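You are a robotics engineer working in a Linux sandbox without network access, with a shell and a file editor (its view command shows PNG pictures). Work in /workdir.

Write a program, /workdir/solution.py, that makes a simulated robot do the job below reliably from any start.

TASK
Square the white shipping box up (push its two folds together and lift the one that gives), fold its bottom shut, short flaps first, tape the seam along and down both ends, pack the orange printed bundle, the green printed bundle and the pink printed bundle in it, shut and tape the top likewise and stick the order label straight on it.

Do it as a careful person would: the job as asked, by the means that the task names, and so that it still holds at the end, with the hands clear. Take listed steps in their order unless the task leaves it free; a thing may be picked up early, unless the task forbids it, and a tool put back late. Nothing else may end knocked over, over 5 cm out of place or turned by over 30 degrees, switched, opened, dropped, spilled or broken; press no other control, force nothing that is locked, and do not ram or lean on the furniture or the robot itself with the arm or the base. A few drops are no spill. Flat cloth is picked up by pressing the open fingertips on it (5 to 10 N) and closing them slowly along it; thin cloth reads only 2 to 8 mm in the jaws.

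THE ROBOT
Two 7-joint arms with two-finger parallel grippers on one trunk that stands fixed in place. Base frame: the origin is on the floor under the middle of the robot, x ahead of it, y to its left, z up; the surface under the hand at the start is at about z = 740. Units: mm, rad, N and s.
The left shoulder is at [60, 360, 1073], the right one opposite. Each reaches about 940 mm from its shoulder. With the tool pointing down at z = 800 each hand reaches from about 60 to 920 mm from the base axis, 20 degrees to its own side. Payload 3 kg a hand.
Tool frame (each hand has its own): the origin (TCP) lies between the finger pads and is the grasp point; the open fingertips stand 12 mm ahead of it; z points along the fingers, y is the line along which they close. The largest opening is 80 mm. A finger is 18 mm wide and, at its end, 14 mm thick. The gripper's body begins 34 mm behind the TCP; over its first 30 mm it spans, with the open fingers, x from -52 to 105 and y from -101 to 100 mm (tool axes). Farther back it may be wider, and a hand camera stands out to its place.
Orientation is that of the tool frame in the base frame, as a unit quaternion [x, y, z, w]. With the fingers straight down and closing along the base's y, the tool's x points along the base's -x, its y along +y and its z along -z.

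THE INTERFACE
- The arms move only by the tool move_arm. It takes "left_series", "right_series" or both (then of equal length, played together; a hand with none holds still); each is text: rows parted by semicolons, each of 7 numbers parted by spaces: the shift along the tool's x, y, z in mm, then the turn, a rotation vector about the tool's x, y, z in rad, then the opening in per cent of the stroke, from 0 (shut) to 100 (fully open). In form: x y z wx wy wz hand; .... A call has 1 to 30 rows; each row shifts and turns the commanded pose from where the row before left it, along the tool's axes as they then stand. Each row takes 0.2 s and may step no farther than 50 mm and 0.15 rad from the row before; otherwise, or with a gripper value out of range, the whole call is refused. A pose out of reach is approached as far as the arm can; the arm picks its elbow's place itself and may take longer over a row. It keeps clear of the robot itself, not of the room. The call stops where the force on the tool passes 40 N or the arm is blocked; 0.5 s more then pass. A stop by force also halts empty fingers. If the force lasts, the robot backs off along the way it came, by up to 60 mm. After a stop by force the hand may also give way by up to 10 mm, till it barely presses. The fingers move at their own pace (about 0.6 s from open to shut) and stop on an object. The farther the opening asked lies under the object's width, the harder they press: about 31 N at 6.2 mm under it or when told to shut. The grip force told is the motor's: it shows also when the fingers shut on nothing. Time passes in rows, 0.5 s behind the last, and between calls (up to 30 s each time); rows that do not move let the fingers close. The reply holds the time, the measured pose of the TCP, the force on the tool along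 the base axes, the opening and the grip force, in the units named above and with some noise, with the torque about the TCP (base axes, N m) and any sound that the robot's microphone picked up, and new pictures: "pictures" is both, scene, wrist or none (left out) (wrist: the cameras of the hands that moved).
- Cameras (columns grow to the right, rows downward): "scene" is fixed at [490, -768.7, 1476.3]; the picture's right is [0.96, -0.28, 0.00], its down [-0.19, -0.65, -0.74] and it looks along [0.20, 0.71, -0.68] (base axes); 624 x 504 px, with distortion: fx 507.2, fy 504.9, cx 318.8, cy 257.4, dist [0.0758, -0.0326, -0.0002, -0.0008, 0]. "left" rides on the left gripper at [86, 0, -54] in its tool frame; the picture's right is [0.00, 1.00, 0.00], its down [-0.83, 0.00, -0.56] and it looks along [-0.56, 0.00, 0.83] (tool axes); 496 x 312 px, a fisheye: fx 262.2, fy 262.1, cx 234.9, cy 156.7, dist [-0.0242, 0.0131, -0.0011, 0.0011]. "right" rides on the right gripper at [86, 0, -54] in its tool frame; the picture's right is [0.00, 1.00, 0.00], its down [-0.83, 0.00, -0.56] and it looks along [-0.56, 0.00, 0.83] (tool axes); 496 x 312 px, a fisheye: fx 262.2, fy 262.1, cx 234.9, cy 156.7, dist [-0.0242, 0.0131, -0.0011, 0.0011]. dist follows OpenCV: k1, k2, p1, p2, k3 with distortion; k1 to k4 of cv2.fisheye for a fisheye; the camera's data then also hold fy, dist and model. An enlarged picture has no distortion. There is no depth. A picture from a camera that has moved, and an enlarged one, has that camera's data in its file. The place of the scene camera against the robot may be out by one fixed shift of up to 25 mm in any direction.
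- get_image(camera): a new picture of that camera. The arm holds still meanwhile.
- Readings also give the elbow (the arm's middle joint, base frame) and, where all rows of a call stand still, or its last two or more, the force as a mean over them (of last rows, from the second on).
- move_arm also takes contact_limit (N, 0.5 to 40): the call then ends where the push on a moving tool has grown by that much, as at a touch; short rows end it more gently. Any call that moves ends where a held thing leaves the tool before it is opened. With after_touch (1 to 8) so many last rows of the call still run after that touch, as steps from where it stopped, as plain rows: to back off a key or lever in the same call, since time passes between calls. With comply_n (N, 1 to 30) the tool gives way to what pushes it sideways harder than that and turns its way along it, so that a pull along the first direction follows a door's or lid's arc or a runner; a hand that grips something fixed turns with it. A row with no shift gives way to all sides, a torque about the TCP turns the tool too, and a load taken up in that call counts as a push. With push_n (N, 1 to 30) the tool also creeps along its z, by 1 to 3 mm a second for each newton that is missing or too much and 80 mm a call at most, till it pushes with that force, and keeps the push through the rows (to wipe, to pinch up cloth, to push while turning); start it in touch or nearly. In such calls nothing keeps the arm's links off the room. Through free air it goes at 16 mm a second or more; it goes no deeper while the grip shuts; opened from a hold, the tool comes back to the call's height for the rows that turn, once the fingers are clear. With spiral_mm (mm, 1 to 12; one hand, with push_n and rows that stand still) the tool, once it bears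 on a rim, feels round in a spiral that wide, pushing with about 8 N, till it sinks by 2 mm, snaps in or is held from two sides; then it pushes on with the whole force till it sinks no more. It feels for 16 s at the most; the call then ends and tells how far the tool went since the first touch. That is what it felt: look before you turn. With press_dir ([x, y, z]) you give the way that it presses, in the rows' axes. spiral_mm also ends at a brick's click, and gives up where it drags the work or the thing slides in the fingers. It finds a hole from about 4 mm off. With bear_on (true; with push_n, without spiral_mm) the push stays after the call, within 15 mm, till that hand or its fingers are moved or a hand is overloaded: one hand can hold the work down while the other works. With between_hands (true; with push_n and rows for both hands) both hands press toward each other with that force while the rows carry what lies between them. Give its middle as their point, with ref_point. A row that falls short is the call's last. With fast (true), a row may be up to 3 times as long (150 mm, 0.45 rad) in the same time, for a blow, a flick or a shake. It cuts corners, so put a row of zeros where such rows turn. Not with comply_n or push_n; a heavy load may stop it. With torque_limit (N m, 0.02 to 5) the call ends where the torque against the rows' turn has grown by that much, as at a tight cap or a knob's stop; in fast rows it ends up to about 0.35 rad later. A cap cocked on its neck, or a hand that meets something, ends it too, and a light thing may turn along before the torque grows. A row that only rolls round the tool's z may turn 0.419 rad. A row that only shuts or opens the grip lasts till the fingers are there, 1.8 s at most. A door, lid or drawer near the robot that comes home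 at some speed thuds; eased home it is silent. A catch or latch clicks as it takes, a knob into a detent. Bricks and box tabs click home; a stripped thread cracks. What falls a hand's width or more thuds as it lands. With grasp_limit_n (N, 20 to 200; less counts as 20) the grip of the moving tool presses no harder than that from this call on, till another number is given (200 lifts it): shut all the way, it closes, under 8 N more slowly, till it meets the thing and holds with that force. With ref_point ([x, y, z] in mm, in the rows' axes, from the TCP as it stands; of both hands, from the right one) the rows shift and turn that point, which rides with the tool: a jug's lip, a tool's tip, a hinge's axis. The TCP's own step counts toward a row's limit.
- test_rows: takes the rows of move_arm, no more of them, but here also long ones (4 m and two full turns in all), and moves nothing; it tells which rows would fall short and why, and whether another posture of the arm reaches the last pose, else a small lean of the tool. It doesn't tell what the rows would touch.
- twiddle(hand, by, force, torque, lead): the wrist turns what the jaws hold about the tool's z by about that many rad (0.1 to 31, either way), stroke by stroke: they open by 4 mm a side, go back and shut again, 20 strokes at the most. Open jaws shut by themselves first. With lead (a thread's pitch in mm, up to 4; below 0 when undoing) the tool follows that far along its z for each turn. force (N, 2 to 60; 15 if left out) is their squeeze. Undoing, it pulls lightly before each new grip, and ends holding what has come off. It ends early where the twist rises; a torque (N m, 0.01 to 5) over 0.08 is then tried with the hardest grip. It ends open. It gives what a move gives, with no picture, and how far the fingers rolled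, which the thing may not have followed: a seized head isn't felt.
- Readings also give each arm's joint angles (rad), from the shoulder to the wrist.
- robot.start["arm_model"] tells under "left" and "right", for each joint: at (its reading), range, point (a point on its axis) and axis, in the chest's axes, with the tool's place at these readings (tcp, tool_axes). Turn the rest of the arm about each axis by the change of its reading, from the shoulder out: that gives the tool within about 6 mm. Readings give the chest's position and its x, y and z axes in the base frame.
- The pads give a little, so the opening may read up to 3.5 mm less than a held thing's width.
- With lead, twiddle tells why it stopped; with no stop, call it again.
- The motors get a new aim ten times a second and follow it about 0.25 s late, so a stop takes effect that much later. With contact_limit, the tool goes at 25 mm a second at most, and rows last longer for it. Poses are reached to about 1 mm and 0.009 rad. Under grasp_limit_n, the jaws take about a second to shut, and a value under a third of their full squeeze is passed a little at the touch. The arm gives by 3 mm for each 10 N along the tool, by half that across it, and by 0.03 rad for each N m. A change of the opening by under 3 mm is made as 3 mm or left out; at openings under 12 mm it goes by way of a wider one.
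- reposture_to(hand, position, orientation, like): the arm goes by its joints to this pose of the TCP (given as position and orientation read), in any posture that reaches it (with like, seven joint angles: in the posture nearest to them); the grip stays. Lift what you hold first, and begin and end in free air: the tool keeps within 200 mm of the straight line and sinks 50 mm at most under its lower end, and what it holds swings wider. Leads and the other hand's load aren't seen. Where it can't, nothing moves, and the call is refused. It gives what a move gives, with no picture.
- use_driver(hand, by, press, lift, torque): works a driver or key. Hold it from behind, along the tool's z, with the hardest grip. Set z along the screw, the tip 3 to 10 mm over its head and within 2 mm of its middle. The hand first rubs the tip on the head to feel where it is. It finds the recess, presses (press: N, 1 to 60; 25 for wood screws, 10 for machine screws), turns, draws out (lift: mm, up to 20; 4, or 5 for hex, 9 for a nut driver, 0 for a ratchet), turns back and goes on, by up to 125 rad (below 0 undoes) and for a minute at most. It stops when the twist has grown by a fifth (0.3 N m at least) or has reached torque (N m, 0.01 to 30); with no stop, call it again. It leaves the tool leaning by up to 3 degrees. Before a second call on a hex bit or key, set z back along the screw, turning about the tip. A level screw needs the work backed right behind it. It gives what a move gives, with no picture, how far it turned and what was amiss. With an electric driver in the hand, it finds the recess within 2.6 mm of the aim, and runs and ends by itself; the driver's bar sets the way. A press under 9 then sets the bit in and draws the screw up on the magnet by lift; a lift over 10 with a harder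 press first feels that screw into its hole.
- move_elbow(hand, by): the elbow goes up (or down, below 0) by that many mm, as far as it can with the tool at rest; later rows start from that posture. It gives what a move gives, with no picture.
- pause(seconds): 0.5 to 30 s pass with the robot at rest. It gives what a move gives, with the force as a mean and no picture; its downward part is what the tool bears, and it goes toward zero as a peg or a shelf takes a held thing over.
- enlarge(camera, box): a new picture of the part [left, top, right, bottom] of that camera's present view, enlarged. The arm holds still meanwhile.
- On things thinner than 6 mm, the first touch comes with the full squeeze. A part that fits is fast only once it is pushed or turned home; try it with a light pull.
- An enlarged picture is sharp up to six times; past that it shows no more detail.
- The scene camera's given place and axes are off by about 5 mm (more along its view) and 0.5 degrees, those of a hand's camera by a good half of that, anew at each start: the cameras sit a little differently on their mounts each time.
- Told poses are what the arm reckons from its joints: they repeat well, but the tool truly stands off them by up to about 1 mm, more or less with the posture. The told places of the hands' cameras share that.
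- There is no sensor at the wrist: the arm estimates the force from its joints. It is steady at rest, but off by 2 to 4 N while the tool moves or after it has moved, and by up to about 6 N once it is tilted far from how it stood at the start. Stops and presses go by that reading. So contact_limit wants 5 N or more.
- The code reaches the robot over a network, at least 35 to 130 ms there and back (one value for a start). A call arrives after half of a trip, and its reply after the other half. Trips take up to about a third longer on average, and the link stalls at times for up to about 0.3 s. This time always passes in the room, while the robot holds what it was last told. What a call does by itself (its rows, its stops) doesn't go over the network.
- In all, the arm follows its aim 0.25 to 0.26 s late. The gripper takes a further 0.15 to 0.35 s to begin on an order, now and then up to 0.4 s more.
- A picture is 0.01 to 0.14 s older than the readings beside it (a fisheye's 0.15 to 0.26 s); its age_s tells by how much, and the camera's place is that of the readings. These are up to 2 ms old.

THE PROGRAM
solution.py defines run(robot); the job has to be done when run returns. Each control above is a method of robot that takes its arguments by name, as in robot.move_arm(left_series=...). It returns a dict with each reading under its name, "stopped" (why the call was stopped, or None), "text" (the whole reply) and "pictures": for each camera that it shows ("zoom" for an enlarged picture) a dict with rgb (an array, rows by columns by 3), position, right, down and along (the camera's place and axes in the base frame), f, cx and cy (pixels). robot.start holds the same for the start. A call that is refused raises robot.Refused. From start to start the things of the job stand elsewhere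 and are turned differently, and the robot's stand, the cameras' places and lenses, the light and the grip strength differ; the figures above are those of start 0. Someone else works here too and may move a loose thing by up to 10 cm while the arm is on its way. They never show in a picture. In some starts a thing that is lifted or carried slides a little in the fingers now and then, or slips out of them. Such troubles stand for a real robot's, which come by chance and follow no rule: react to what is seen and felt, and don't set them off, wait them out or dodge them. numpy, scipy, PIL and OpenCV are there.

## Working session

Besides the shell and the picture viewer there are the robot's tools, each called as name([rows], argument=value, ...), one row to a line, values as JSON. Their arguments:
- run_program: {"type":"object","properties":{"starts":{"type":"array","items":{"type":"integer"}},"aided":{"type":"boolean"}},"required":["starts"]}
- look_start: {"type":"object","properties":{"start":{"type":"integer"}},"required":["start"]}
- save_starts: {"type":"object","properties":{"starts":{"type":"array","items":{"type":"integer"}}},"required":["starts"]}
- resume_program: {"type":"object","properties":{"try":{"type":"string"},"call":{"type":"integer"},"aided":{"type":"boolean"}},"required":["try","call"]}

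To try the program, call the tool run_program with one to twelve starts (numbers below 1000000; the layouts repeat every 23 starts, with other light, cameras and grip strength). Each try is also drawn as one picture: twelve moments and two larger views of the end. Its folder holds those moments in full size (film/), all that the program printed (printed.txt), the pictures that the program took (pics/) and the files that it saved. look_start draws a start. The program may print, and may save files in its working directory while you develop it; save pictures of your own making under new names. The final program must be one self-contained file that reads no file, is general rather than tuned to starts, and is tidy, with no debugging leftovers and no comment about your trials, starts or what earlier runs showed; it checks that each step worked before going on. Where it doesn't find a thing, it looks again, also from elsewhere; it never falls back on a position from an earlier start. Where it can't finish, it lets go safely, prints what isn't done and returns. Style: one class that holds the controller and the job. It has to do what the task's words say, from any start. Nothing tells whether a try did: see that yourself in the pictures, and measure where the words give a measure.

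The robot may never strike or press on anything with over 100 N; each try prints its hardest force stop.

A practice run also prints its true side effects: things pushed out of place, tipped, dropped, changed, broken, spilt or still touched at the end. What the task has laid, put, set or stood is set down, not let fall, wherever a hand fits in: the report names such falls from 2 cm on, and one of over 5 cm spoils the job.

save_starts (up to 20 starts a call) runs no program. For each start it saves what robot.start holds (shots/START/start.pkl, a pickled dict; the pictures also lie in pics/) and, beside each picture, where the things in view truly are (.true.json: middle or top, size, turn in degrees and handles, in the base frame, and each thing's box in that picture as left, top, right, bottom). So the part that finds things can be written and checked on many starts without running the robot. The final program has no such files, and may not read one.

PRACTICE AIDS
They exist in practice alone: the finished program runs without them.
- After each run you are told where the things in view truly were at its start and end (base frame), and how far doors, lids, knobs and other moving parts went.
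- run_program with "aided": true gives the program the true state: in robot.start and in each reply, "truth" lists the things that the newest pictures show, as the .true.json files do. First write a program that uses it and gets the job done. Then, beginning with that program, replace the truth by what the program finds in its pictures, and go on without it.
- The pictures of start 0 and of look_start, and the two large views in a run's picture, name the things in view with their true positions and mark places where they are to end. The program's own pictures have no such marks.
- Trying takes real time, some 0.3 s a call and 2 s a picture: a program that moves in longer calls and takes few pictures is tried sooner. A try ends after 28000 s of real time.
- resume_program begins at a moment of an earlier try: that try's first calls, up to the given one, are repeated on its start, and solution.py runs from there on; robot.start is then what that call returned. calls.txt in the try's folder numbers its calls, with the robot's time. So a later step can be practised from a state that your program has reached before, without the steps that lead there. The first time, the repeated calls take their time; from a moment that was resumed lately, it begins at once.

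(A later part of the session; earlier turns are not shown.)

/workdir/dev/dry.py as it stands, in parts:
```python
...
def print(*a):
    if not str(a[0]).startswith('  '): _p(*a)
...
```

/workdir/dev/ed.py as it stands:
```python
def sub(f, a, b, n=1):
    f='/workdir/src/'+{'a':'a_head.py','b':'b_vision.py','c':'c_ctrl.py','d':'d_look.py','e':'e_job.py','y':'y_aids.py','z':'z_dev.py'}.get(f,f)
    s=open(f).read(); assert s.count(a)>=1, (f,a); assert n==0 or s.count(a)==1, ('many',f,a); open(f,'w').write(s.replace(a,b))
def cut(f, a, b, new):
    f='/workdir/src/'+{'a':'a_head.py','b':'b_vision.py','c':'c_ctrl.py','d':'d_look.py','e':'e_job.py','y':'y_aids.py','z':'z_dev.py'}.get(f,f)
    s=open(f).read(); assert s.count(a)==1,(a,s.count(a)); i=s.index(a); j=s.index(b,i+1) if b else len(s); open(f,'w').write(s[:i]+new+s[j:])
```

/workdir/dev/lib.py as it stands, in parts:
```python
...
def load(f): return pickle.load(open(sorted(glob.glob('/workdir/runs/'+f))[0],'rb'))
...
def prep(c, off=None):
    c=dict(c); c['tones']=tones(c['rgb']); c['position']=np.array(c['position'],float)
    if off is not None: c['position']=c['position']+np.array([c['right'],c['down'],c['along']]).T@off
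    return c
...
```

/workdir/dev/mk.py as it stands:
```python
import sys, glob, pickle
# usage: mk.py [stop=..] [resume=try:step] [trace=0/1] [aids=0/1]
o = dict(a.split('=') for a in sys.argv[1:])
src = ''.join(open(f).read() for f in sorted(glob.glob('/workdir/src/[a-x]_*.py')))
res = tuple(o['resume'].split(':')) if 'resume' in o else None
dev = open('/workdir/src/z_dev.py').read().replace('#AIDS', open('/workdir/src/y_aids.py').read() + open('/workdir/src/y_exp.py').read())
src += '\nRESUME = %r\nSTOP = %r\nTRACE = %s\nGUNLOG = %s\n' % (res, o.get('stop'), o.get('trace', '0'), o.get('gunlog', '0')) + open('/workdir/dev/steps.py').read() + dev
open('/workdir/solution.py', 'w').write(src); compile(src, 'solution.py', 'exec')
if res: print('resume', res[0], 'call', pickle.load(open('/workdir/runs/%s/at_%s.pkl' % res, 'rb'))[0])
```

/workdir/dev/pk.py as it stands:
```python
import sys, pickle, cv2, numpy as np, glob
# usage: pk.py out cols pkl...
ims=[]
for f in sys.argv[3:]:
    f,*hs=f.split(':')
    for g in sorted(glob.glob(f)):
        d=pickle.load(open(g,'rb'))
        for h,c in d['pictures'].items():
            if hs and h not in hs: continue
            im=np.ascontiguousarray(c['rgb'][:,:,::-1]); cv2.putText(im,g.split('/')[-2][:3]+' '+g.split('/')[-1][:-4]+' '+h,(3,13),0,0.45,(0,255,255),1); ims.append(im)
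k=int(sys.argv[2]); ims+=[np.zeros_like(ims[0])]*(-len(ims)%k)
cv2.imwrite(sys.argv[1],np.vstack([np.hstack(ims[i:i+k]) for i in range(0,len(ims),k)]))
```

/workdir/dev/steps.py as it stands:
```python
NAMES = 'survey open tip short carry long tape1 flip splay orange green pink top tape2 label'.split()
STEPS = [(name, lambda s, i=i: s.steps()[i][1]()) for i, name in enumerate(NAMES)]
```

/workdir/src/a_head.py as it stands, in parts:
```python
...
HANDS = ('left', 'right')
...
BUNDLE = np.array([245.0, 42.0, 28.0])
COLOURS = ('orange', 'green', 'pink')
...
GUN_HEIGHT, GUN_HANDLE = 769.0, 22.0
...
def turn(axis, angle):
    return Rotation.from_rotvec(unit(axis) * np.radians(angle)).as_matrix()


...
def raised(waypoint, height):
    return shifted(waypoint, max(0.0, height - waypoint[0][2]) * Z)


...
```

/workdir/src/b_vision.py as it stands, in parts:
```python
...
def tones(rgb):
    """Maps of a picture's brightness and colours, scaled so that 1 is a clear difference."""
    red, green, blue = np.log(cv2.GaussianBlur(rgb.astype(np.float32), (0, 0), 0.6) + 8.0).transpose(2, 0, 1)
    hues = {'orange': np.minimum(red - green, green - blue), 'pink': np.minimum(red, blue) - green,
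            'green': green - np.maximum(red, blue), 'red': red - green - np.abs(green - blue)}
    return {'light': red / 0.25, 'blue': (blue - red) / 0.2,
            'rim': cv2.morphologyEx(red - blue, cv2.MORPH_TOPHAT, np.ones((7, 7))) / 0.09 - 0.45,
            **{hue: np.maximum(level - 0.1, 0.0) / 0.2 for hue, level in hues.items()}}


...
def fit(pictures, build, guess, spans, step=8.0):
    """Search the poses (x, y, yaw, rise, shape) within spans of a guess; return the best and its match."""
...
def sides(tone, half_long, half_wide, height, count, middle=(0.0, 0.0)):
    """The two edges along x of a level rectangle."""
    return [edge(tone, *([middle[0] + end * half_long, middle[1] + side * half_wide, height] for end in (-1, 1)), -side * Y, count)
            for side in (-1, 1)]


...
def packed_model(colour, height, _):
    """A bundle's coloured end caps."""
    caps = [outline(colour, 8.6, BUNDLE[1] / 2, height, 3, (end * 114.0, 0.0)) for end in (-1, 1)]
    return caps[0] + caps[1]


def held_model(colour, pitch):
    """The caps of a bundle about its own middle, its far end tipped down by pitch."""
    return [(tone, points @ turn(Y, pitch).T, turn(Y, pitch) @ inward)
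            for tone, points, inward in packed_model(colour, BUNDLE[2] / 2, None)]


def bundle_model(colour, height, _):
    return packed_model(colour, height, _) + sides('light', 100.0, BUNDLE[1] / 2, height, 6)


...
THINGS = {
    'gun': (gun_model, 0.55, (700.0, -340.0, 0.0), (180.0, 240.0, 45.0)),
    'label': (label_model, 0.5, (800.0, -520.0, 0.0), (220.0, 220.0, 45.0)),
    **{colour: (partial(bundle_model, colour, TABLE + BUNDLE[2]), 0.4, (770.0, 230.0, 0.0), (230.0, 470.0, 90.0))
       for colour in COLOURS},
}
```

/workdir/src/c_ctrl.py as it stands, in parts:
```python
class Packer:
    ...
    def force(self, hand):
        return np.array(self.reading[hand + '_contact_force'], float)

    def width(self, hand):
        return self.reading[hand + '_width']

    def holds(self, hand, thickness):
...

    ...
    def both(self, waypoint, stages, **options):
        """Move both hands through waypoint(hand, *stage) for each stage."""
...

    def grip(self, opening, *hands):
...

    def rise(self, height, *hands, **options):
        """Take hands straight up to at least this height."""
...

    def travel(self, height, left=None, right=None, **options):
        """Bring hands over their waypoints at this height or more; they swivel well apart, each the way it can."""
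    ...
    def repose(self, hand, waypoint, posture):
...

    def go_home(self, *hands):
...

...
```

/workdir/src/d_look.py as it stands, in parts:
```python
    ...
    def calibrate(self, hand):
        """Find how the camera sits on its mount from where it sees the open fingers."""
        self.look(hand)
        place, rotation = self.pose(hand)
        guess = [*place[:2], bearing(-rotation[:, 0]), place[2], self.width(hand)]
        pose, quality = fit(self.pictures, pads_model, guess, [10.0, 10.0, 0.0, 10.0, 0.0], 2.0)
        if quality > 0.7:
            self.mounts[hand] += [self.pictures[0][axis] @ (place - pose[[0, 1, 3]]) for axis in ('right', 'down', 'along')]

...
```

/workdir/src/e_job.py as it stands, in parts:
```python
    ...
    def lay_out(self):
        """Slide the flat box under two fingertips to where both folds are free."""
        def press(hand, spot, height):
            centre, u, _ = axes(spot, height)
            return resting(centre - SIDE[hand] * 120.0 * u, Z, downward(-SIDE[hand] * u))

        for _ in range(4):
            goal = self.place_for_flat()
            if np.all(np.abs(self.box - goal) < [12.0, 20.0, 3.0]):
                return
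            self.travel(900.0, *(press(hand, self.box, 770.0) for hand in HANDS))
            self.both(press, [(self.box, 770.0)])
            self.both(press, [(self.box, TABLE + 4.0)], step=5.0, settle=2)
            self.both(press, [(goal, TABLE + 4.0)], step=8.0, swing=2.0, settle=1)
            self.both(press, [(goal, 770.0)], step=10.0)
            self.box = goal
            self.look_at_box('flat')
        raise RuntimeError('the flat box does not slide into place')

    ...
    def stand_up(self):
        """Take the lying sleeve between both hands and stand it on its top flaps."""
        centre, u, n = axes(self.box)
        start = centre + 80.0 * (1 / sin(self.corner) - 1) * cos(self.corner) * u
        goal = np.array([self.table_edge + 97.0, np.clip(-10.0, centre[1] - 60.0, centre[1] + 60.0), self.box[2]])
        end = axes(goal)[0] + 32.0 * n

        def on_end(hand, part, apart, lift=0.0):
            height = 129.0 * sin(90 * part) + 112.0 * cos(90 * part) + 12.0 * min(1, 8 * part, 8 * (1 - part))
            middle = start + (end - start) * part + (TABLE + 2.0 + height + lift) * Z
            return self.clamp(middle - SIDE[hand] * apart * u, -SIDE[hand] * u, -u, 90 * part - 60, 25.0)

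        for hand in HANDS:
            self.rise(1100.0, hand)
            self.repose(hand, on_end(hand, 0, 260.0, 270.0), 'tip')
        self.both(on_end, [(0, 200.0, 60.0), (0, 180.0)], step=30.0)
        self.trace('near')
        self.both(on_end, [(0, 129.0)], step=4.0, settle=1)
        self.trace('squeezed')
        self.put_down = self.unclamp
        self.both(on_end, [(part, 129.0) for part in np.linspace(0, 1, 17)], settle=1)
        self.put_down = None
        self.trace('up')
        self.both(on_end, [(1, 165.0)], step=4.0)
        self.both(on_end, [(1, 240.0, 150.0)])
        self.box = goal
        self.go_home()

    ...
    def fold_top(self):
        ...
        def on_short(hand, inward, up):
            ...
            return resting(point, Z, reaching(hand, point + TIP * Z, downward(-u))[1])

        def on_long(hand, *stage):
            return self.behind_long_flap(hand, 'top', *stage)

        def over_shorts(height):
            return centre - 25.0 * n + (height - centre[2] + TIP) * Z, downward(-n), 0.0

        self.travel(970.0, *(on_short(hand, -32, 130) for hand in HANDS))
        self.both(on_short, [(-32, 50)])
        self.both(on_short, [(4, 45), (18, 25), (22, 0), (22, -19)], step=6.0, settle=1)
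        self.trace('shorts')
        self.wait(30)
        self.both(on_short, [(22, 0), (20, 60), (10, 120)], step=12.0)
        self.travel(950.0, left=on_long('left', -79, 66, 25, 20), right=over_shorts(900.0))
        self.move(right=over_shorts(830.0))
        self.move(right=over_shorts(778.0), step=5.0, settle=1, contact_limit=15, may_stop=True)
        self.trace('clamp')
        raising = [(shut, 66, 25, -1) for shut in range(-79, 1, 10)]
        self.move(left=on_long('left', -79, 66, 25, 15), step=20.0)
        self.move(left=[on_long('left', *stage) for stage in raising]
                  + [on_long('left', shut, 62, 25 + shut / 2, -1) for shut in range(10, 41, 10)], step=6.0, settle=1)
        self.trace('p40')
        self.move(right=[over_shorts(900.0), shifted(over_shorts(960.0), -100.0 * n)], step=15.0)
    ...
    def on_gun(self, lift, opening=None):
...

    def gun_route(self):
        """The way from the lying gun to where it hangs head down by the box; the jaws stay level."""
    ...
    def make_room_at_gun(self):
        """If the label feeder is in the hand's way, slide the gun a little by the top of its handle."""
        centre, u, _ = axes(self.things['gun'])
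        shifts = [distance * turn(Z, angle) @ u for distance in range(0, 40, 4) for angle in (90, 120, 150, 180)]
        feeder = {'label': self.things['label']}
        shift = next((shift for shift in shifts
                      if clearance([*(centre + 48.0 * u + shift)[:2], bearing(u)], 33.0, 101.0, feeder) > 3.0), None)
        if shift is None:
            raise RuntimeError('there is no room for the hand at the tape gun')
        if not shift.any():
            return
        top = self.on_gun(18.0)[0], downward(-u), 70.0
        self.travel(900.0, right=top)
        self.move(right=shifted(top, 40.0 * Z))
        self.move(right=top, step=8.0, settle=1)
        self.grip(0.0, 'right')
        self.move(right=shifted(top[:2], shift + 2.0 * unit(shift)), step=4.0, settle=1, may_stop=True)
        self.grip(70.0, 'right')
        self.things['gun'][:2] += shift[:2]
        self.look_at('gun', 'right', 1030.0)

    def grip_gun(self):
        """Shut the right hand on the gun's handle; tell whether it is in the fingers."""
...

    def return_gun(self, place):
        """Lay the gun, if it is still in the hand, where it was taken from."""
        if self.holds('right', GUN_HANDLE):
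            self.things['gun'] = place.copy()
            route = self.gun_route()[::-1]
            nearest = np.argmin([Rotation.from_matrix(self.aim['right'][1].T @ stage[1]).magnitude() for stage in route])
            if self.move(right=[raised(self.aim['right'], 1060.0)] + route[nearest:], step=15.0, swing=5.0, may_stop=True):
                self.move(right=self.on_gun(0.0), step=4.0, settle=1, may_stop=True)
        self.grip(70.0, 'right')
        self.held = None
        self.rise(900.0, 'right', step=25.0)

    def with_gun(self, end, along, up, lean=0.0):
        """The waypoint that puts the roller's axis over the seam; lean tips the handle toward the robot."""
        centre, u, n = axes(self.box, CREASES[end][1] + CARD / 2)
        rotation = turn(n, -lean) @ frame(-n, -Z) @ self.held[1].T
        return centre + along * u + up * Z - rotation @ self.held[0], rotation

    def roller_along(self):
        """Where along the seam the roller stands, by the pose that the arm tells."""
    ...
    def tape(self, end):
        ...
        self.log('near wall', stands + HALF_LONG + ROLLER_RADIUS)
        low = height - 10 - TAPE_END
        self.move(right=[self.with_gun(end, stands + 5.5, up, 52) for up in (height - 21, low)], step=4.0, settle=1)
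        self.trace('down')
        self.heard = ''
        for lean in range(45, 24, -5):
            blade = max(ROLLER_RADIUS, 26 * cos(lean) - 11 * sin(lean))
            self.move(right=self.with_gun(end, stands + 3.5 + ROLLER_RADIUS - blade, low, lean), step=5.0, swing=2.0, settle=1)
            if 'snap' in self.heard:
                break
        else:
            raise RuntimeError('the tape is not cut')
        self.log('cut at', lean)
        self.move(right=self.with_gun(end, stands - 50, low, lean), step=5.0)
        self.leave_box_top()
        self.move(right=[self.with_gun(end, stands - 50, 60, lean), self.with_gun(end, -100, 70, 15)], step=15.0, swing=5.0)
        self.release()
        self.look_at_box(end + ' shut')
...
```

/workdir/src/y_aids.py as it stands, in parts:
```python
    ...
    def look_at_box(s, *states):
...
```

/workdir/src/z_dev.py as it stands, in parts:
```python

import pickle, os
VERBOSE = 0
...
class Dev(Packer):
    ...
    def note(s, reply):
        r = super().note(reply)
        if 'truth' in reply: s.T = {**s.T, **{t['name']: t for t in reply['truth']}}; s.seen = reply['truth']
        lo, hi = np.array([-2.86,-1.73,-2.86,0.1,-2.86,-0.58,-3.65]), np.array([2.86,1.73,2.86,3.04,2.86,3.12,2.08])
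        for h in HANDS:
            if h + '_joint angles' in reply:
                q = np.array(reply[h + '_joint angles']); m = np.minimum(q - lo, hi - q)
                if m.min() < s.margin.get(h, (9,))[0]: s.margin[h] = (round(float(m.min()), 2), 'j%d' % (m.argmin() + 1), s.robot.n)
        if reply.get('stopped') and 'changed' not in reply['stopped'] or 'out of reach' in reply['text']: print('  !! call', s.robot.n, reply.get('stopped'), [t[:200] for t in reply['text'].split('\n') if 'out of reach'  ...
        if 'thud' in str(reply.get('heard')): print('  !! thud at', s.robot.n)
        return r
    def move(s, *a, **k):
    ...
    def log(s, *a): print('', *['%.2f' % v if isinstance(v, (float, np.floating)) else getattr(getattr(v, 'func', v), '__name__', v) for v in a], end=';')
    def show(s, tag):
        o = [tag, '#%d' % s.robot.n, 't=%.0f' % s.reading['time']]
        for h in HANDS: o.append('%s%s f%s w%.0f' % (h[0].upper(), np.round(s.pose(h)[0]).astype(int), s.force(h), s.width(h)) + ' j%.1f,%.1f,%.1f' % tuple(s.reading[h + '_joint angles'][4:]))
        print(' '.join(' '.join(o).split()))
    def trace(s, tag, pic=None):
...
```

View /tmp/m.png

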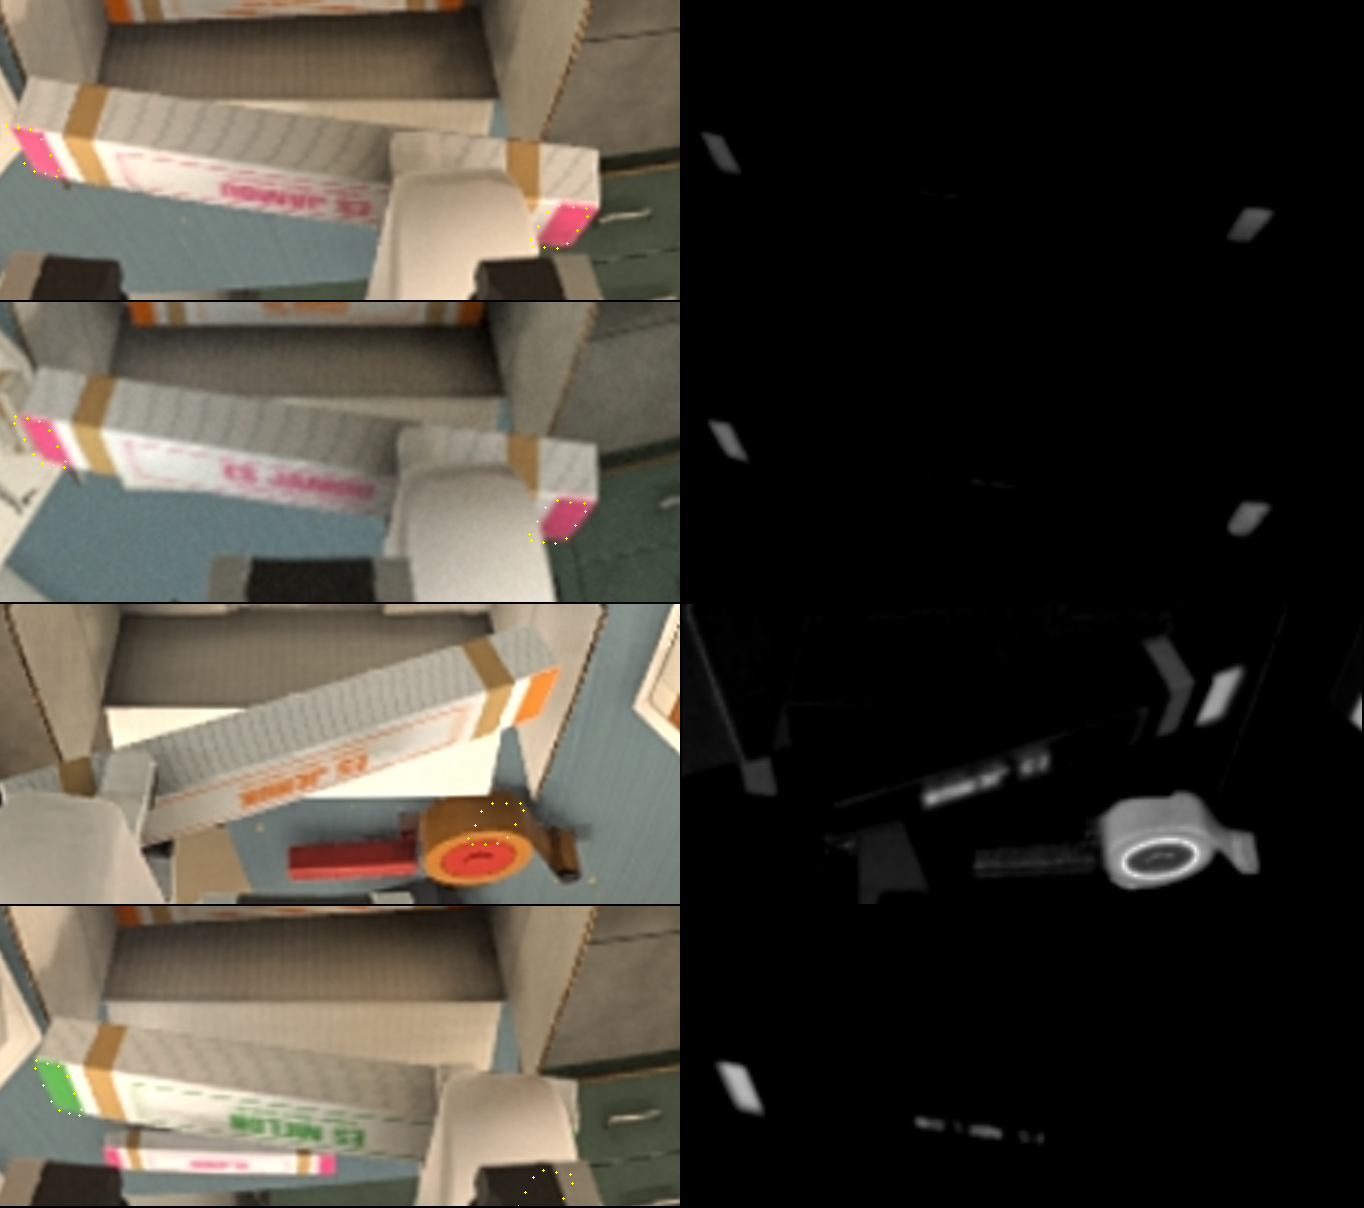

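```bash
cd /workdir/dev; grep -h "^squeezed" ../runs/0[3-6]*/printed.txt | tail -12 | cut -c1-170; python3 - <<'E'
from ed import *
sub('b',"'pink': np.minimum(red, blue) - green,\n","'pink': np.minimum(red - green, 3.0 * (blue - green) + 0.1),\n")
cut('b',"def held_model(","def bundle_model(",'''def held_model(colour, middle, pitch):
    """A bundle about the point where it is held, its far end tipped down by pitch."""
    features = packed_model(colour, BUNDLE[2] / 2, None) + sides('light', 40.0, BUNDLE[1] / 2, BUNDLE[2] / 2, 6, (40.0, 0.0))
    return [(tone, (points + middle) @ turn(Y, pitch).T, turn(Y, pitch) @ inward) for tone, points, inward in features]


''')
cut('d',"        place, rotation = self.pose(hand)\n        middle, lying",None,'''        (place, rotation), picture = self.pose(hand), self.pictures[0]
        middle, lying = self.held[0] @ self.held[1], rotation @ self.held[1]
        seen = {**picture, 'position': (picture['position'] - place) @ lying,
                **{axis: picture[axis] @ lying for axis in ('right', 'down', 'along')}}
        (along, *_, pitch), quality = fit([seen], partial(held_model, colour, middle), [0.0, 0.0, 0.0, 0.0, 10.0],
                                          (36.0, 0.0, 0.0, 0.0, 24.0), 6.0)
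        self.log('held', quality, along, pitch)
        if quality < 0.22:
            raise RuntimeError('the %s bundle is not seen in the hand' % colour)
        self.held = self.held[1] @ (turn(Y, pitch) @ middle + along * X), self.held[1] @ turn(Y, pitch)
''')
sub('e',"""        self.travel(970.0, *(on_short(hand, -32, 130) for hand in HANDS))
        self.both(on_short, [(-32, 50)])
        self.both(on_short, [(4, 45), (18, 25), (22, 0), (22, -19)], step=6.0, settle=1)
""","""        self.travel(970.0, *(on_short(hand, -22, 130) for hand in HANDS))
        self.trace('above')
        self.both(on_short, [(-22, 64)], step=20.0)
        self.trace('beside')
        self.both(on_short, [(4, 62), (24, 48), (26, 20), (22, 0), (22, -19)], step=6.0, settle=1)
""")
sub('z',"        print(' '.join(' '.join(o).split()))","        print(' '.join(' '.join(o).split()), s.heard[-30:])")
sub('e',"""            if 'snap' in self.heard:
""","""            self.trace('cut%d' % lean)
            if 'snap' in self.heard:
""")
E
cat > t16.py <<'E'
from lib import *
for f in sorted(glob.glob('/workdir/runs/*/v*_held_bundle.pkl')):
    d=pickle.load(open(f,'rb')); w,c=list(d['pictures'].items())[0]; c=prep(c); hand=HANDS[w=='left']
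    col=[k for k in COLOURS if k in d['things']][0]
    p=np.array(d['reading'][hand+'_position']); R=Rotation.from_quat(d['reading'][hand+'_orientation']).as_matrix()
    mid,ly=d['held'][0]@d['held'][1],R@d['held'][1]
    seen={**c,'position':(c['position']-p)@ly,**{a:c[a]@ly for a in ('right','down','along')}}
    pose,q=fit([seen],partial(held_model,col,mid),[0,0,0,0,10.],(36,0,0,0,24),6.0)
    t=d['truth'].get(col+' printed bundle'); est=p+ly@(turn(Y,pose[4])@mid+pose[0]*X)
    other=[round(fit([seen],partial(held_model,k,mid),[0,0,0,0,10.],(36,0,0,0,24),6.0)[1],2) for k in COLOURS if k!=col]
    print(f[14:-16],col,pose[[0,4]],'q%.2f'%q,other,t and ((t['centre']-est)@ly,t['tilt'],np.degrees(np.arccos((ly@turn(Y,pose[4]))[2,2])).round()))
for f in sorted(glob.glob('/workdir/runs/06[4-7]*/v03_search.pkl')):
    d=pickle.load(open(f,'rb')); P=[prep(c) for c in d['pictures'].values()]
    m,least,mid,sp=THINGS['pink']; pose,q=fit(P,m,[*mid,0,0],[*sp,0,0]); print(f[14:25],pose[:3].round(),'%.2f'%q,end=' | ')
E
python3 t16.py
```

```text
squeezed #40 t=93 L[616 143 855] f[-4.1 25.8 4.2] w59 R[ 611 -164 855] f[ -4.5 -18.3 2.9] w60
squeezed #41 t=96 L[612 144 854] f[-2.5 26.5 5.5] w59 R[ 612 -163 855] f[ -3.4 -18.1 3.5] w60
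squeezed #156 t=442 L[693 38 849] f[ 0.5 11.3 -3.7] w60 R[ 630 -148 849] f[ -6.5 -11.6 -2.2] w60
squeezed #37 t=102 L[613 134 855] f[-1.6 19.3 13.3] w59 R[ 613 -172 856] f[ 1.2 -14.1 7. ] w62
squeezed #151 t=456 L[689 39 849] f[3.1 7.8 0.5] w60 R[ 627 -146 849] f[ -3.5 -10.9 1.5] w60
067_start16/v18 orange [-0.3   0.85] q0.54 [np.float64(0.17), np.float64(0.17)] (array([-0.46, -1.02,  0.06]), 10, np.float64(13.0))
067_start16/v21 green [-0.75 -0.12] q0.74 [np.float64(0.25), np.float64(0.24)] (array([-0.54, -0.28,  0.42]), 9, np.float64(9.0))
067_start16/v24 pink [1.95 1.23] q0.71 [np.float64(0.27), np.float64(0.24)] (array([-1.05, -0.18,  0.22]), 12, np.float64(13.0))
067_start16/v27 pink [4.05 0.4 ] q0.77 [np.float64(0.28), np.float64(0.25)] (array([ 0.47, -0.61,  1.05]), 12, np.float64(12.0))
067_start16/v30 pink [3.   0.85] q0.72 [np.float64(0.27), np.float64(0.26)] (array([-0.75, -0.18, -0.34]), 12, np.float64(13.0))
067_start16/v33 pink [1.8  0.62] q0.76 [np.float64(0.28), np.float64(0.25)] (array([ 0.48, -0.1 , -0.62]), 12, np.float64(12.0))
067_start3/v18 orange [ 0.  11.2] q0.29 [np.float64(0.14), np.float64(0.14)] (array([ 0.66, -0.02, -0.73]), 22, np.float64(22.0))
067_start3/v21 green [ 2.55 -0.12] q0.46 [np.float64(0.23), np.float64(0.24)] (array([-1.56, -0.04,  2.99]), 9, np.float64(9.0))
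067_start3/v24 pink [-1.2   0.47] q0.71 [np.float64(0.26), np.float64(0.24)] (array([-0.28,  0.38,  0.82]), 12, np.float64(12.0))
067_start5/v17 orange [5.55 0.4 ] q0.63 [np.float64(0.2), np.float64(0.2)] (array([-2.2 ,  0.28, -0.25]), 12, np.float64(12.0))
067_start5/v20 green [-2.25 -0.88] q0.60 [np.float64(0.27), np.float64(0.23)] (array([-0.49,  0.1 , -0.3 ]), 9, np.float64(8.0))
067_start5/v23 pink [0.75 4.53] q0.66 [np.float64(0.17), np.float64(0.14)] (array([-2.39, -1.36,  0.55]), 16, np.float64(16.0))
064_start0/ [692. 501. -34.] 0.90 | 064_start1/ [722. 315.   5.] 0.89 | 064_start10 [720. 562. -20.] 0.87 | 064_start16 [919. 372.  12.] 0.80 | 064_start3/ [841. 434. -11.] 0.85 | 064_start5/ [830. 397. -15.] 0.64 | 064_start8/ [800. 429. -81.] 0.79 | 065_start0/ [692. 500. -33.] 0.90 | 065_start10 [720. 562. -20.] 0.87 | 067_start10 [720. 562. -20.] 0.87 | 067_start16 [918. 372.  12.] 0.79 | 067_start3/ [840. 434. -11.] 0.84 | 067_start5/ [830. 397. -15.] 0.65 | 
```

```bash
cd /workdir/dev; grep -H "sleeve v" ../runs/06[0-7]*/printed.txt | sed 's/.*runs.//; s/printed.txt://' | cut -c1-120; python3 - <<'E'
from ed import *
sub('e',"""        self.both(on_end, [(0, 129.0)], step=4.0, settle=1)
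        self.trace('squeezed')
        self.put_down = self.unclamp
        self.both(on_end, [(part, 129.0) for part in np.linspace(0, 1, 17)], settle=1)
""","""        for apart in 144.0, 139.0, 135.0, 132.0, 129.0:
            self.both(on_end, [(0, apart)], step=4.0, settle=1)
            if max(np.linalg.norm(self.force(hand)) for hand in HANDS) > 27.0:
                break
        self.log('squeezed', apart, self.force('left'))
        self.put_down = self.unclamp
        self.both(on_end, [(part, apart) for part in np.linspace(0, 1, 17)], settle=1)
""")
E
cd ..; python3 dev/mk.py resume=067_start5:top trace=1 gunlog=0
```

```text
062_start0/   sleeve v6 0.71 0.36 [607.3 -32.5 -89.7] d[ 0 -7  0] c64 64.7 
062_start3/   sleeve v6 0.67 0.37 [606.8 -58.8 -90.5] d[  0 -10  -1] c81 81.8 
062_start4/   sleeve v6 0.73 0.33 [608.3  58.2 -90.5] d[-1 -8  0] c64 64.2 
062_start5/   sleeve v6 0.69 0.38 [657.6 -45.3 -89.5] d[ 0 -4  0] c65 64.7 
062_start8/   sleeve v6 0.68 0.38 [604.8  -7.5 -90.1] d[ 0 -8  0] c64 64.1 
064_start0/   sleeve v6 0.70 0.35 [606.4 -25.8 -90. ] d[ 1 -6  0] c64 65.0 
064_start1/   sleeve v6 0.76 0.42 [ 606.4 -141.3  -90.1] d[ 1 -7  0] c64 64.7 
064_start10/   sleeve v7 0.71 0.35 [605.   27.  -90.4] d[-2 -9  0] c78 79.5 
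064_start16/   sleeve v6 0.68 0.36 [ 654.5 -138.   -89.6] d[ 1 -9  0] c80 79.5 
064_start3/   sleeve v6 0.66 0.39 [606.3 -49.3 -89.8] d[ 0 -9  0] c78 79.6 
064_start5/   sleeve v6 0.64 0.38 [658.4 -46.  -89.8] d[  1 -11   0] c78 76.2 
064_start8/   sleeve v6 0.69 0.39 [603.2  -1.2 -90. ] d[-1 -8  0] c64 64.0 
065_start0/   sleeve v6 0.67 0.38 [605.6 -23.8 -90.2] d[  0 -10   0] c76 77.3 
065_start10/   sleeve v7 0.74 0.33 [605.9  28.2 -90.1] d[ 0 -7  0] c63 64.0 
067_start10/   sleeve v7 0.79 0.29 [606.  12. -91.] d[ -1 -23   0] c51 51.7 
067_start10/  RETRY stand_up stopped in row 14 (left hand): the force on the tool passed its limit at 41 N (the readings
067_start16/   sleeve v6 0.67 0.36 [ 653.1 -138.5  -89.5] d[  0 -10   0] c80 79.3 
067_start3/   sleeve v6 0.71 0.38 [606.4 -42.5 -90.1] d[ 0 -8  0] c65 64.9 
067_start5/   sleeve v6 0.69 0.38 [658.8 -36.3 -89.8] d[ 1 -5  0] c64 64.2 
resume 067_start5 call 249
```

resume_program(try="067_start5", call=249, aided=true)

```text
start 5: the program ran to its end; ended at 613 s after 4 calls; force stops 0; side effects: order box left top is still touched; order box right top is still touched; picture: runs/068_start5/film.png
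truly, at the start (base frame, mm): white shipping box middle [680.0, 23.0, 742.0], turned -74.0 degrees; orange printed bundle middle [897.0, 216.0, 754.0], turned 180.0 degrees; white shipping box inside top [642.0, 12.0, 823.0], turned -74.0 degrees; green printed bundle middle [805.0, 300.0, 754.0], turned 4.0 degrees; pink printed bundle middle [834.0, 398.0, 754.0], turned 165.0 degrees; order label middle [875.0, -541.0, 815.0], turned -110.0 degrees; white shipping box back bottom flap middle [641.0, -154.0, 751.0], turned to 0.0 degrees (shut 90.0, open 0.0); white shipping box front bottom flap middle [597.0, 0.0, 742.0], turned to 0.0 degrees (shut 90.0, open 0.0); white shipping box back wall middle [724.0, -130.0, 751.0], turned to 178.0 degrees (shut 90.0, open 0.0); white shipping box left wall middle [664.0, 76.0, 748.0], turned to 2.0 degrees (shut 90.0, open 0.0); white shipping box left bottom flap middle [585.0, 54.0, 748.0], turned to 0.0 degrees (shut 90.0, open 0.0); white shipping box left top flap middle [744.0, 99.0, 748.0], turned to 0.0 degrees (shut 90.0, open 0.0); white shipping box front top flap middle [763.0, 47.0, 742.0], turned to 0.0 degrees (shut 90.0, open 0.0); white shipping box back top flap middle [807.0, -106.0, 751.0], turned to 0.0 degrees (shut 90.0, open 0.0); red tape gun middle [773.0, -357.0, 769.0], turned 2.0 degrees
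truly, at the end (base frame, mm): white shipping box middle [656.0, -132.0, 787.0], turned 163.0 degrees; orange printed bundle middle [694.0, -2.0, 761.0], turned 166.0 degrees; white shipping box inside top [680.0, -54.0, 748.0], turned 163.0 degrees; green printed bundle middle [678.0, -45.0, 761.0], turned 164.0 degrees; pink printed bundle middle [666.0, -91.0, 761.0], turned -17.0 degrees; order label middle [875.0, -541.0, 815.0], turned -110.0 degrees; white shipping box left top flap middle [795.0, -88.0, 866.0], turned to 23.7 degrees (shut 90.0, open 0.0); white shipping box right top flap middle [575.0, -22.0, 859.0], turned to 42.6 degrees (shut 90.0, open 0.0); white shipping box left wall middle [811.0, -93.0, 787.0], turned to 89.7 degrees (shut 90.0, open 0.0); white shipping box right wall middle [549.0, -14.0, 787.0], turned to 89.7 degrees (shut 90.0, open 0.0); white shipping box left bottom flap middle [772.0, -82.0, 746.0], turned to 89.9 degrees (shut 90.0, open 0.0); white shipping box right bottom flap middle [588.0, -26.0, 746.0], turned to 89.9 degrees (shut 90.0, open 0.0); white shipping box back top flap middle [714.0, 62.0, 843.0], turned to -75.7 degrees (shut 90.0, open 0.0); white shipping box back wall middle [703.0, 25.0, 787.0], turned to 90.3 degrees (shut 90.0, open 0.0); white shipping box front top flap middle [645.0, -171.0, 841.0], turned to -78.4 degrees (shut 90.0, open 0.0); white shipping box back bottom flap middle [691.0, -14.0, 742.0], turned to 90.1 degrees (shut 90.0, open 0.0)
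truly, parts that move: white shipping box back bottom flap turns from 90 (shut) to 0 (open) degrees: 0 at the start, 0 to 90.4 on the way, 90.1 at the end; white shipping box front bottom flap turns from 90 (shut) to 0 (open) degrees: 0 at the start, -0.3 to 90.4 on the way, 90.2 at the end; white shipping box back wall turns from 90 (shut) to 0 (open) degrees: 178 at the start, 45 to 178 on the way, 90.3 at the end; white shipping box left wall turns from 90 (shut) to 0 (open) degrees: 2 at the start, 2 to 135 on the way, 89.7 at the end; white shipping box left bottom flap turns from 90 (shut) to 0 (open) degrees: 0 at the start, 0 to 153.9 on the way, 89.9 at the end; white shipping box left top flap turns from 90 (shut) to 0 (open) degrees: 0 at the start, 0 to 23.7 on the way, 23.7 at the end; white shipping box front top flap turns from 90 (shut) to 0 (open) degrees: 0 at the start, -147.6 to 2.2 on the way, -78.4 at the end; white shipping box back top flap turns from 90 (shut) to 0 (open) degrees: 0 at the start, -142.7 to 1.3 on the way, -75.7 at the end
== top 249
above #250 t=607 L[555 -12 973] f[ 0. -1. -1.2] w0 j-0.1,0.9,0.4 R[836 -98 975] f[-0.3 1.2 0.8] w0 j0.1,1.2,0.6 snap
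beside #251 t=608 L[559 -13 922] f[ 1.8 1. 26.7] w0 j-0.1,0.8,0.5 R[835 -98 908] f[-0.3 0.7 -0.1] w0 j0.1,1.1,0.6 snap
  !! call 252 stopped in row 11 (left hand): the arm was blocked (hand on something outside); the commanded pose is now the measured one []
FAILED stopped in row 11 (left hand): the arm was blocked (hand on something outside); the commanded pose is now the measured one [('<lambda>', 1370), ('fold_top', 922), ('both', 468), ('move', 1404), ('move', 455)]
failed #252 t=613 L[596 -25 902] f[ 0.2 -4.1 1.4] w0 j-0.2,0.8,0.4 R[799 -86 896] f[3.5 0.5 0.6] w0 j-0.9,1.4,0.9 snap
      BOX[656, -132, 787] y163 t90 Bw=90 bbf=90 btf=-76 ftf=-78 lbf=90 ltf=24 lw=90 rbf=90 rtf=42 rw=90
[[0.41, 0.541, 0.239, 1.778, -0.171, 0.831, 0.436], [-0.084, 1.243, 0.993, 0.89, -0.944, 1.363, 0.937]]
```

```bash
cd /workdir/dev; python3 - <<'E'
from ed import *
sub('e',"""        self.travel(970.0, *(on_short(hand, -22, 130) for hand in HANDS))
        self.trace('above')
        self.both(on_short, [(-22, 64)], step=20.0)
        self.trace('beside')
        self.both(on_short, [(4, 62), (24, 48), (26, 20), (22, 0), (22, -19)], step=6.0, settle=1)
""","""        self.travel(970.0, *(on_short(hand, -38, 100) for hand in HANDS))
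        self.both(on_short, [(-38, 100)])
        self.both(on_short, [(-38, 61)], step=5.0, contact_limit=10)
        self.trace('beside')
        self.both(on_short, [(0, 58), (16, 42), (22, 15), (22, -19)], step=6.0, settle=1)
""")
sub('e',"""        self.both(on_short, [(22, 0), (20, 60), (10, 120)], step=12.0)
""","""        self.both(on_short, [(22, 0), (20, 60), (10, 120)], step=12.0)
        self.look_at_box('spread')
""")
E
cd ..; python3 dev/mk.py resume=067_start5:top trace=1 gunlog=0
```

```text
resume 067_start5 call 249
```

resume_program(try="067_start5", call=249, aided=true)

```text
start 5: the program ran to its end; ended at 845 s after 71 calls; force stops 0; side effects: none; picture: runs/069_start5/film.png
truly, at the start (base frame, mm): white shipping box middle [680.0, 23.0, 742.0], turned -74.0 degrees; orange printed bundle middle [897.0, 216.0, 754.0], turned 180.0 degrees; white shipping box inside top [642.0, 12.0, 823.0], turned -74.0 degrees; green printed bundle middle [805.0, 300.0, 754.0], turned 4.0 degrees; pink printed bundle middle [834.0, 398.0, 754.0], turned 165.0 degrees; order label middle [875.0, -541.0, 815.0], turned -110.0 degrees; white shipping box back bottom flap middle [641.0, -154.0, 751.0], turned to 0.0 degrees (shut 90.0, open 0.0); white shipping box front bottom flap middle [597.0, 0.0, 742.0], turned to 0.0 degrees (shut 90.0, open 0.0); white shipping box back wall middle [724.0, -130.0, 751.0], turned to 178.0 degrees (shut 90.0, open 0.0); white shipping box left wall middle [664.0, 76.0, 748.0], turned to 2.0 degrees (shut 90.0, open 0.0); white shipping box left bottom flap middle [585.0, 54.0, 748.0], turned to 0.0 degrees (shut 90.0, open 0.0); white shipping box left top flap middle [744.0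, 99.0, 748.0], turned to 0.0 degrees (shut 90.0, open 0.0); white shipping box front top flap middle [763.0, 47.0, 742.0], turned to 0.0 degrees (shut 90.0, open 0.0); white shipping box back top flap middle [807.0, -106.0, 751.0], turned to 0.0 degrees (shut 90.0, open 0.0); red tape gun middle [773.0, -357.0, 769.0], turned 2.0 degrees
truly, at the end (base frame, mm): white shipping box middle [675.0, -135.0, 787.0], turned 164.0 degrees; orange printed bundle middle [711.0, -4.0, 761.0], turned 166.0 degrees; white shipping box inside top [698.0, -57.0, 748.0], turned 164.0 degrees; green printed bundle middle [696.0, -48.0, 761.0], turned 164.0 degrees; pink printed bundle middle [684.0, -94.0, 761.0], turned -17.0 degrees; order label middle [875.0, -541.0, 815.0], turned -110.0 degrees; red tape gun middle [628.0, -39.0, 884.0], turned -167.0 degrees; white shipping box front top flap middle [687.0, -96.0, 833.0], turned to 90.5 degrees (shut 90.0, open 0.0); white shipping box back top flap middle [709.0, -17.0, 833.0], turned to 90.3 degrees (shut 90.0, open 0.0); white shipping box right top flap middle [605.0, -30.0, 828.0], turned to 91.9 degrees (shut 90.0, open 0.0); white shipping box left top flap middle [790.0, -84.0, 828.0], turned to 91.8 degrees (shut 90.0, open 0.0); white shipping box back wall middle [720.0, 22.0, 787.0], turned to 90.4 degrees (shut 90.0, open 0.0); white shipping box right wall middle [566.0, -19.0, 787.0], turned to 89.6 degrees (shut 90.0, open 0.0); white shipping box left wall middle [829.0, -95.0, 787.0], turned to 89.6 degrees (shut 90.0, open 0.0)
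truly, parts that move: white shipping box back bottom flap turns from 90 (shut) to 0 (open) degrees: 0 at the start, 0 to 0 on the way, 0 at the end; white shipping box front bottom flap turns from 90 (shut) to 0 (open) degrees: 0 at the start, 0 to 90 on the way, 90 at the end; white shipping box back wall turns from 90 (shut) to 0 (open) degrees: 178 at the start, 90.3 to 178 on the way, 90.4 at the end; white shipping box left wall turns from 90 (shut) to 0 (open) degrees: 2 at the start, 2 to 89.7 on the way, 89.6 at the end; white shipping box left bottom flap turns from 90 (shut) to 0 (open) degrees: 0 at the start, 0 to 89.9 on the way, 89.8 at the end; white shipping box left top flap turns from 90 (shut) to 0 (open) degrees: 0 at the start, 0 to 123.4 on the way, 91.8 at the end; white shipping box front top flap turns from 90 (shut) to 0 (open) degrees: 0 at the start, -78.8 to 90.5 on the way, 90.5 at the end; white shipping box back top flap turns from 90 (shut) to 0 (open) degrees: 0 at the start, -75.7 to 90.3 on the way, 90.3 at the end
1.1] w0 j-1.3,0.9,-0.4 snap
astride #274 t=738 L[589 -22 847] f[-2.6 0.7 13.5] w48 j-0.2,0.5,0.5 R[ 728 -104 849] f[-1.1 2.8 10.6] w0 j-1.3,0.9,-0.4 snap
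held #275 t=740 L[589 -22 847] f[-2.8 1.1 13.7] w48 j-0.2,0.5,0.5 R[ 728 -106 904] f[-0.3 0.7 -0.7] w0 j-1.2,1.0,-0.4 snap
 held flaps 0.79 [ 2.5 -0.8  0.7];== tape2 277
   gun v27 1.00 e[ 2 -1  0] 
at gun #283 t=751 L[589 -23 847] f[-3.1 1. 14.2] w48 j-0.2,0.5,0.5 R[ 740 -376 768] f[-0.4 0.7 0.9] w56 j-1.5,0.8,0.7 snap
   gun in hand #288 t769 [-1  0  1 -1  0 -3] g29 [0.04, -0.1, 0.19] [-1.3 -0.8 -3.7] [ 875 -104 1057]
 far wall -2.19 -2;wall #293 t=777 L[589 -23 847] f[-3.3 0.9 14.6] w48 j-0.2,0.5,0.5 R[ 872 -105 969] f[ 4.2 -0.5 -3.5] w22 j0.8,0.8,1.3 rip
wall top riprip, rip #294 t=780 L[589 -23 847] f[-3.1 0.9 14.4] w48 j-0.2,0.5,0.5 R[ 874 -105 1006] f[ 0.5 -0.8 -4. ] w22 j0.8,0.8,1.4 riprip, rip
 top 7.50;middle #301 t=793 L[589 -23 847] f[-2.3 0.7 13.6] w48 j-0.2,0.5,0.5 R[ 820 -89 1019] f[ 0.8 -0.8 6.9] w22 j0.9,0.7,1.3 riprip, riprip, riprip
rehold #303 t=800 L[726 5 850] f[-7.3 0.3 15.3] w16 j0.1,0.9,-1.6 R[ 819 -89 1018] f[-1. -0.1 4.9] w22 j0.9,0.7,1.3 riprip, riprip, riprip
edge #305 t=811 L[726 4 850] f[-6.9 0.1 15.5] w16 j0.1,0.9,-1.6 R[465 12 990] f[-3.6 0.9 -0.6] w22 j2.5,0.6,-0.9 ip, rip, rip, rip, riprip, rip
 near wall 1.11;down #309 t=822 L[727 4 850] f[-5.3 -0.7 15. ] w16 j0.1,0.9,-1.6 R[442 19 910] f[-4.6 0. -3.8] w22 j2.6,0.8,-1.2  rip, rip, riprip, riprip, rip
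cut45 #310 t=824 L[727 4 850] f[-5.4 -0.6 15.2] w16 j0.1,0.9,-1.6 R[458 14 924] f[-3.5 -0.1 -3.6] w22 j2.5,0.7,-1.0 snap, rip
 cut at 45;  !! call 316 None ['right hand out of reach, approached as far as the arm can: row 9 (row 9: joint 5, 6 at its end (1 is at the shoulder); short by 14.0 mm and 0.017 rad)']
  !! call 319 None ['right hand out of reach, approached as far as the arm can: row 3 (row 3: joint 5, 6 at its end (1 is at the shoulder); short by 3.0 mm and 0.14 rad)']
   spread v28 [697.5 -56.1 -16.1] d[0 0 0] c75  
FAILED a pose is out of reach [('<lambda>', 1371), ('tape', 1117), ('look_at_box', 1448), ('look_at_box', 600), ('hover', 520), ('travel', 492), ('move', 1405), ('move', 455)]
failed #319 t=845 L[ 527 290 1126] f[ 1.1 -1.6 -0.9] w16 j0.0,1.2,0.1 R[ 666 -84 1109] f[-0.9 -0.5 -0.3] w56 j2.9,-0.6,-1.2 snap, ripsnap
      BOX[675, -135, 787] y164 t90 Bw=90 btf=90 fbf=90 ftf=90 ltf=92 lw=90 rtf=92 rw=90
[[0.044, -0.265, 0.094, 2.217, 0.031, 1.19, 0.056], [-0.702, 1.278, 1.574, 1.45, 2.864, -0.564, -1.239]]
```

```bash
cd /workdir/dev; python3 - <<'E'
from ed import *
sub('z',"        if 'thud' in str","""        with open('log.txt', 'a') as f: f.write('%d t%.0f %s %s | %s\\n' % (s.robot.n, s.reading['time'], [x.function for x in inspect.stack()[1:6] if x.function not in ('move', 'both', 'note')][0], ' | '.join(' '.join(('%s f%s w%.0f j%s' % (s.pose(h)[0].round().astype(int), s.force(h), s.width(h), np.array(s.reading[h + '_joint angles']))).split()) for h in HANDS), reply.get('heard') or ''))
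        if 'thud' in str""")
sub('z',"import pickle, os","import pickle, os, inspect")
cut('e',"    def return_gun(self, place):","    def with_gun(",'''    def return_gun(self, place):
        """Lay the gun, if it is still in the hand, where it was taken from."""
        self.things['gun'] = place.copy()
        route = self.gun_route()[::-1]
        for attempt in range(3):
            if not self.holds('right', GUN_HANDLE):
                break
            nearest = np.argmin([Rotation.from_matrix(self.aim['right'][1].T @ stage[1]).magnitude() for stage in route])
            self.rise(1060.0, 'right', step=15.0, may_stop=True)
            if attempt:
                self.repose('right', self.on_gun(340.0), 'home')
            if self.move(right=route[-2 if attempt else nearest:], step=15.0, swing=5.0, may_stop=True):
                self.move(right=self.on_gun(0.0), step=4.0, settle=1, may_stop=True)
                break
        self.grip(70.0, 'right')
        self.held = None
        self.rise(900.0, 'right', step=25.0)

''')
sub('e',"""        for _ in range(4):
            if self.grip_gun():""","""        for _ in range(4):
            self.go_home('right')
            self.move(left=hold, step=3.0)
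            if self.grip_gun():""")
sub('e',"""            self.grip(70.0, 'right')
            self.move(left=hold, right=raised(self.aim['right'], 900.0), step=25.0)
""","""            self.move(left=hold, right=(None, None, 70.0), settle=4, may_stop=True)
""")
E
cd ..; python3 dev/mk.py resume=069_start5:tape2 trace=0 gunlog=0; cd dev; python3 pk.py /tmp/m.png 3 '../runs/069_start5/v2[5-7]*.pkl' '../runs/067_start5/v12*'
```

```text
resume 069_start5 call 277
```

resume_program(try="069_start5", call=277, aided=true)

```text
start 5: the program ran to its end; ended at 954 s after 84 calls; force stops 0; side effects: none; picture: runs/070_start5/film.png
truly, at the start (base frame, mm): white shipping box middle [680.0, 23.0, 742.0], turned -74.0 degrees; orange printed bundle middle [897.0, 216.0, 754.0], turned 180.0 degrees; white shipping box inside top [642.0, 12.0, 823.0], turned -74.0 degrees; green printed bundle middle [805.0, 300.0, 754.0], turned 4.0 degrees; pink printed bundle middle [834.0, 398.0, 754.0], turned 165.0 degrees; order label middle [875.0, -541.0, 815.0], turned -110.0 degrees; white shipping box back bottom flap middle [641.0, -154.0, 751.0], turned to 0.0 degrees (shut 90.0, open 0.0); white shipping box front bottom flap middle [597.0, 0.0, 742.0], turned to 0.0 degrees (shut 90.0, open 0.0); white shipping box back wall middle [724.0, -130.0, 751.0], turned to 178.0 degrees (shut 90.0, open 0.0); white shipping box left wall middle [664.0, 76.0, 748.0], turned to 2.0 degrees (shut 90.0, open 0.0); white shipping box left bottom flap middle [585.0, 54.0, 748.0], turned to 0.0 degrees (shut 90.0, open 0.0); white shipping box left top flap middle [744.0, 99.0, 748.0], turned to 0.0 degrees (shut 90.0, open 0.0); white shipping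 box front top flap middle [763.0, 47.0, 742.0], turned to 0.0 degrees (shut 90.0, open 0.0); white shipping box back top flap middle [807.0, -106.0, 751.0], turned to 0.0 degrees (shut 90.0, open 0.0); red tape gun middle [773.0, -357.0, 769.0], turned 2.0 degrees
truly, at the end (base frame, mm): white shipping box middle [671.0, -135.0, 787.0], turned 164.0 degrees; order label middle [679.0, -88.0, 835.0], turned -106.0 degrees; white shipping box front top flap middle [682.0, -96.0, 833.0], turned to 90.2 degrees (shut 90.0, open 0.0); white shipping box right top flap middle [601.0, -29.0, 829.0], turned to 89.9 degrees (shut 90.0, open 0.0); white shipping box right wall middle [562.0, -18.0, 787.0], turned to 89.6 degrees (shut 90.0, open 0.0)
truly, parts that move: white shipping box back bottom flap turns from 90 (shut) to 0 (open) degrees: 0 at the start, 0 to 0 on the way, 0 at the end; white shipping box front bottom flap turns from 90 (shut) to 0 (open) degrees: 0 at the start, 0 to 90 on the way, 90 at the end; white shipping box back wall turns from 90 (shut) to 0 (open) degrees: 178 at the start, 90.3 to 178 on the way, 90.4 at the end; white shipping box left wall turns from 90 (shut) to 0 (open) degrees: 2 at the start, 2 to 89.7 on the way, 89.6 at the end; white shipping box left bottom flap turns from 90 (shut) to 0 (open) degrees: 0 at the start, 0 to 89.9 on the way, 89.7 at the end; white shipping box left top flap turns from 90 (shut) to 0 (open) degrees: 0 at the start, 0 to 123.4 on the way, 89.9 at the end; white shipping box front top flap turns from 90 (shut) to 0 (open) degrees: 0 at the start, -78.8 to 90.3 on the way, 90.2 at the end; white shipping box back top flap turns from 90 (shut) to 0 (open) degrees: 0 at the start, -75.7 to 90.3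 on the way, 90.2 at the end
== tape2 277
   gun v27 1.00 e[ 2 -1  0] 
   gun in hand #291 t773 [-3  0  2 -3 -1 -3] g29 [0.0, 0.08, 0.11] [-1.  -0.5 -3.6] [ 874 -104 1057]
 far wall -2.26 -2; top 7.50; near wall 2.04; cut at 40;   top shut v29 0.97 [698.6 -54.3 -16.1] d[1 2 0] c834  
 tape 0.94;== label 330
   label v30 1.00 e[ 1 -2  0] 
   top shut v32 0.97 [693.6 -53.8 -16.1] d[-5  0  0] c834  
   label at -5 -37 835.0 0.13013077488900748 0
== end 361 {'left': (0.81, 'j4', 361), 'right': (0.04, 'j6', 336)}
```

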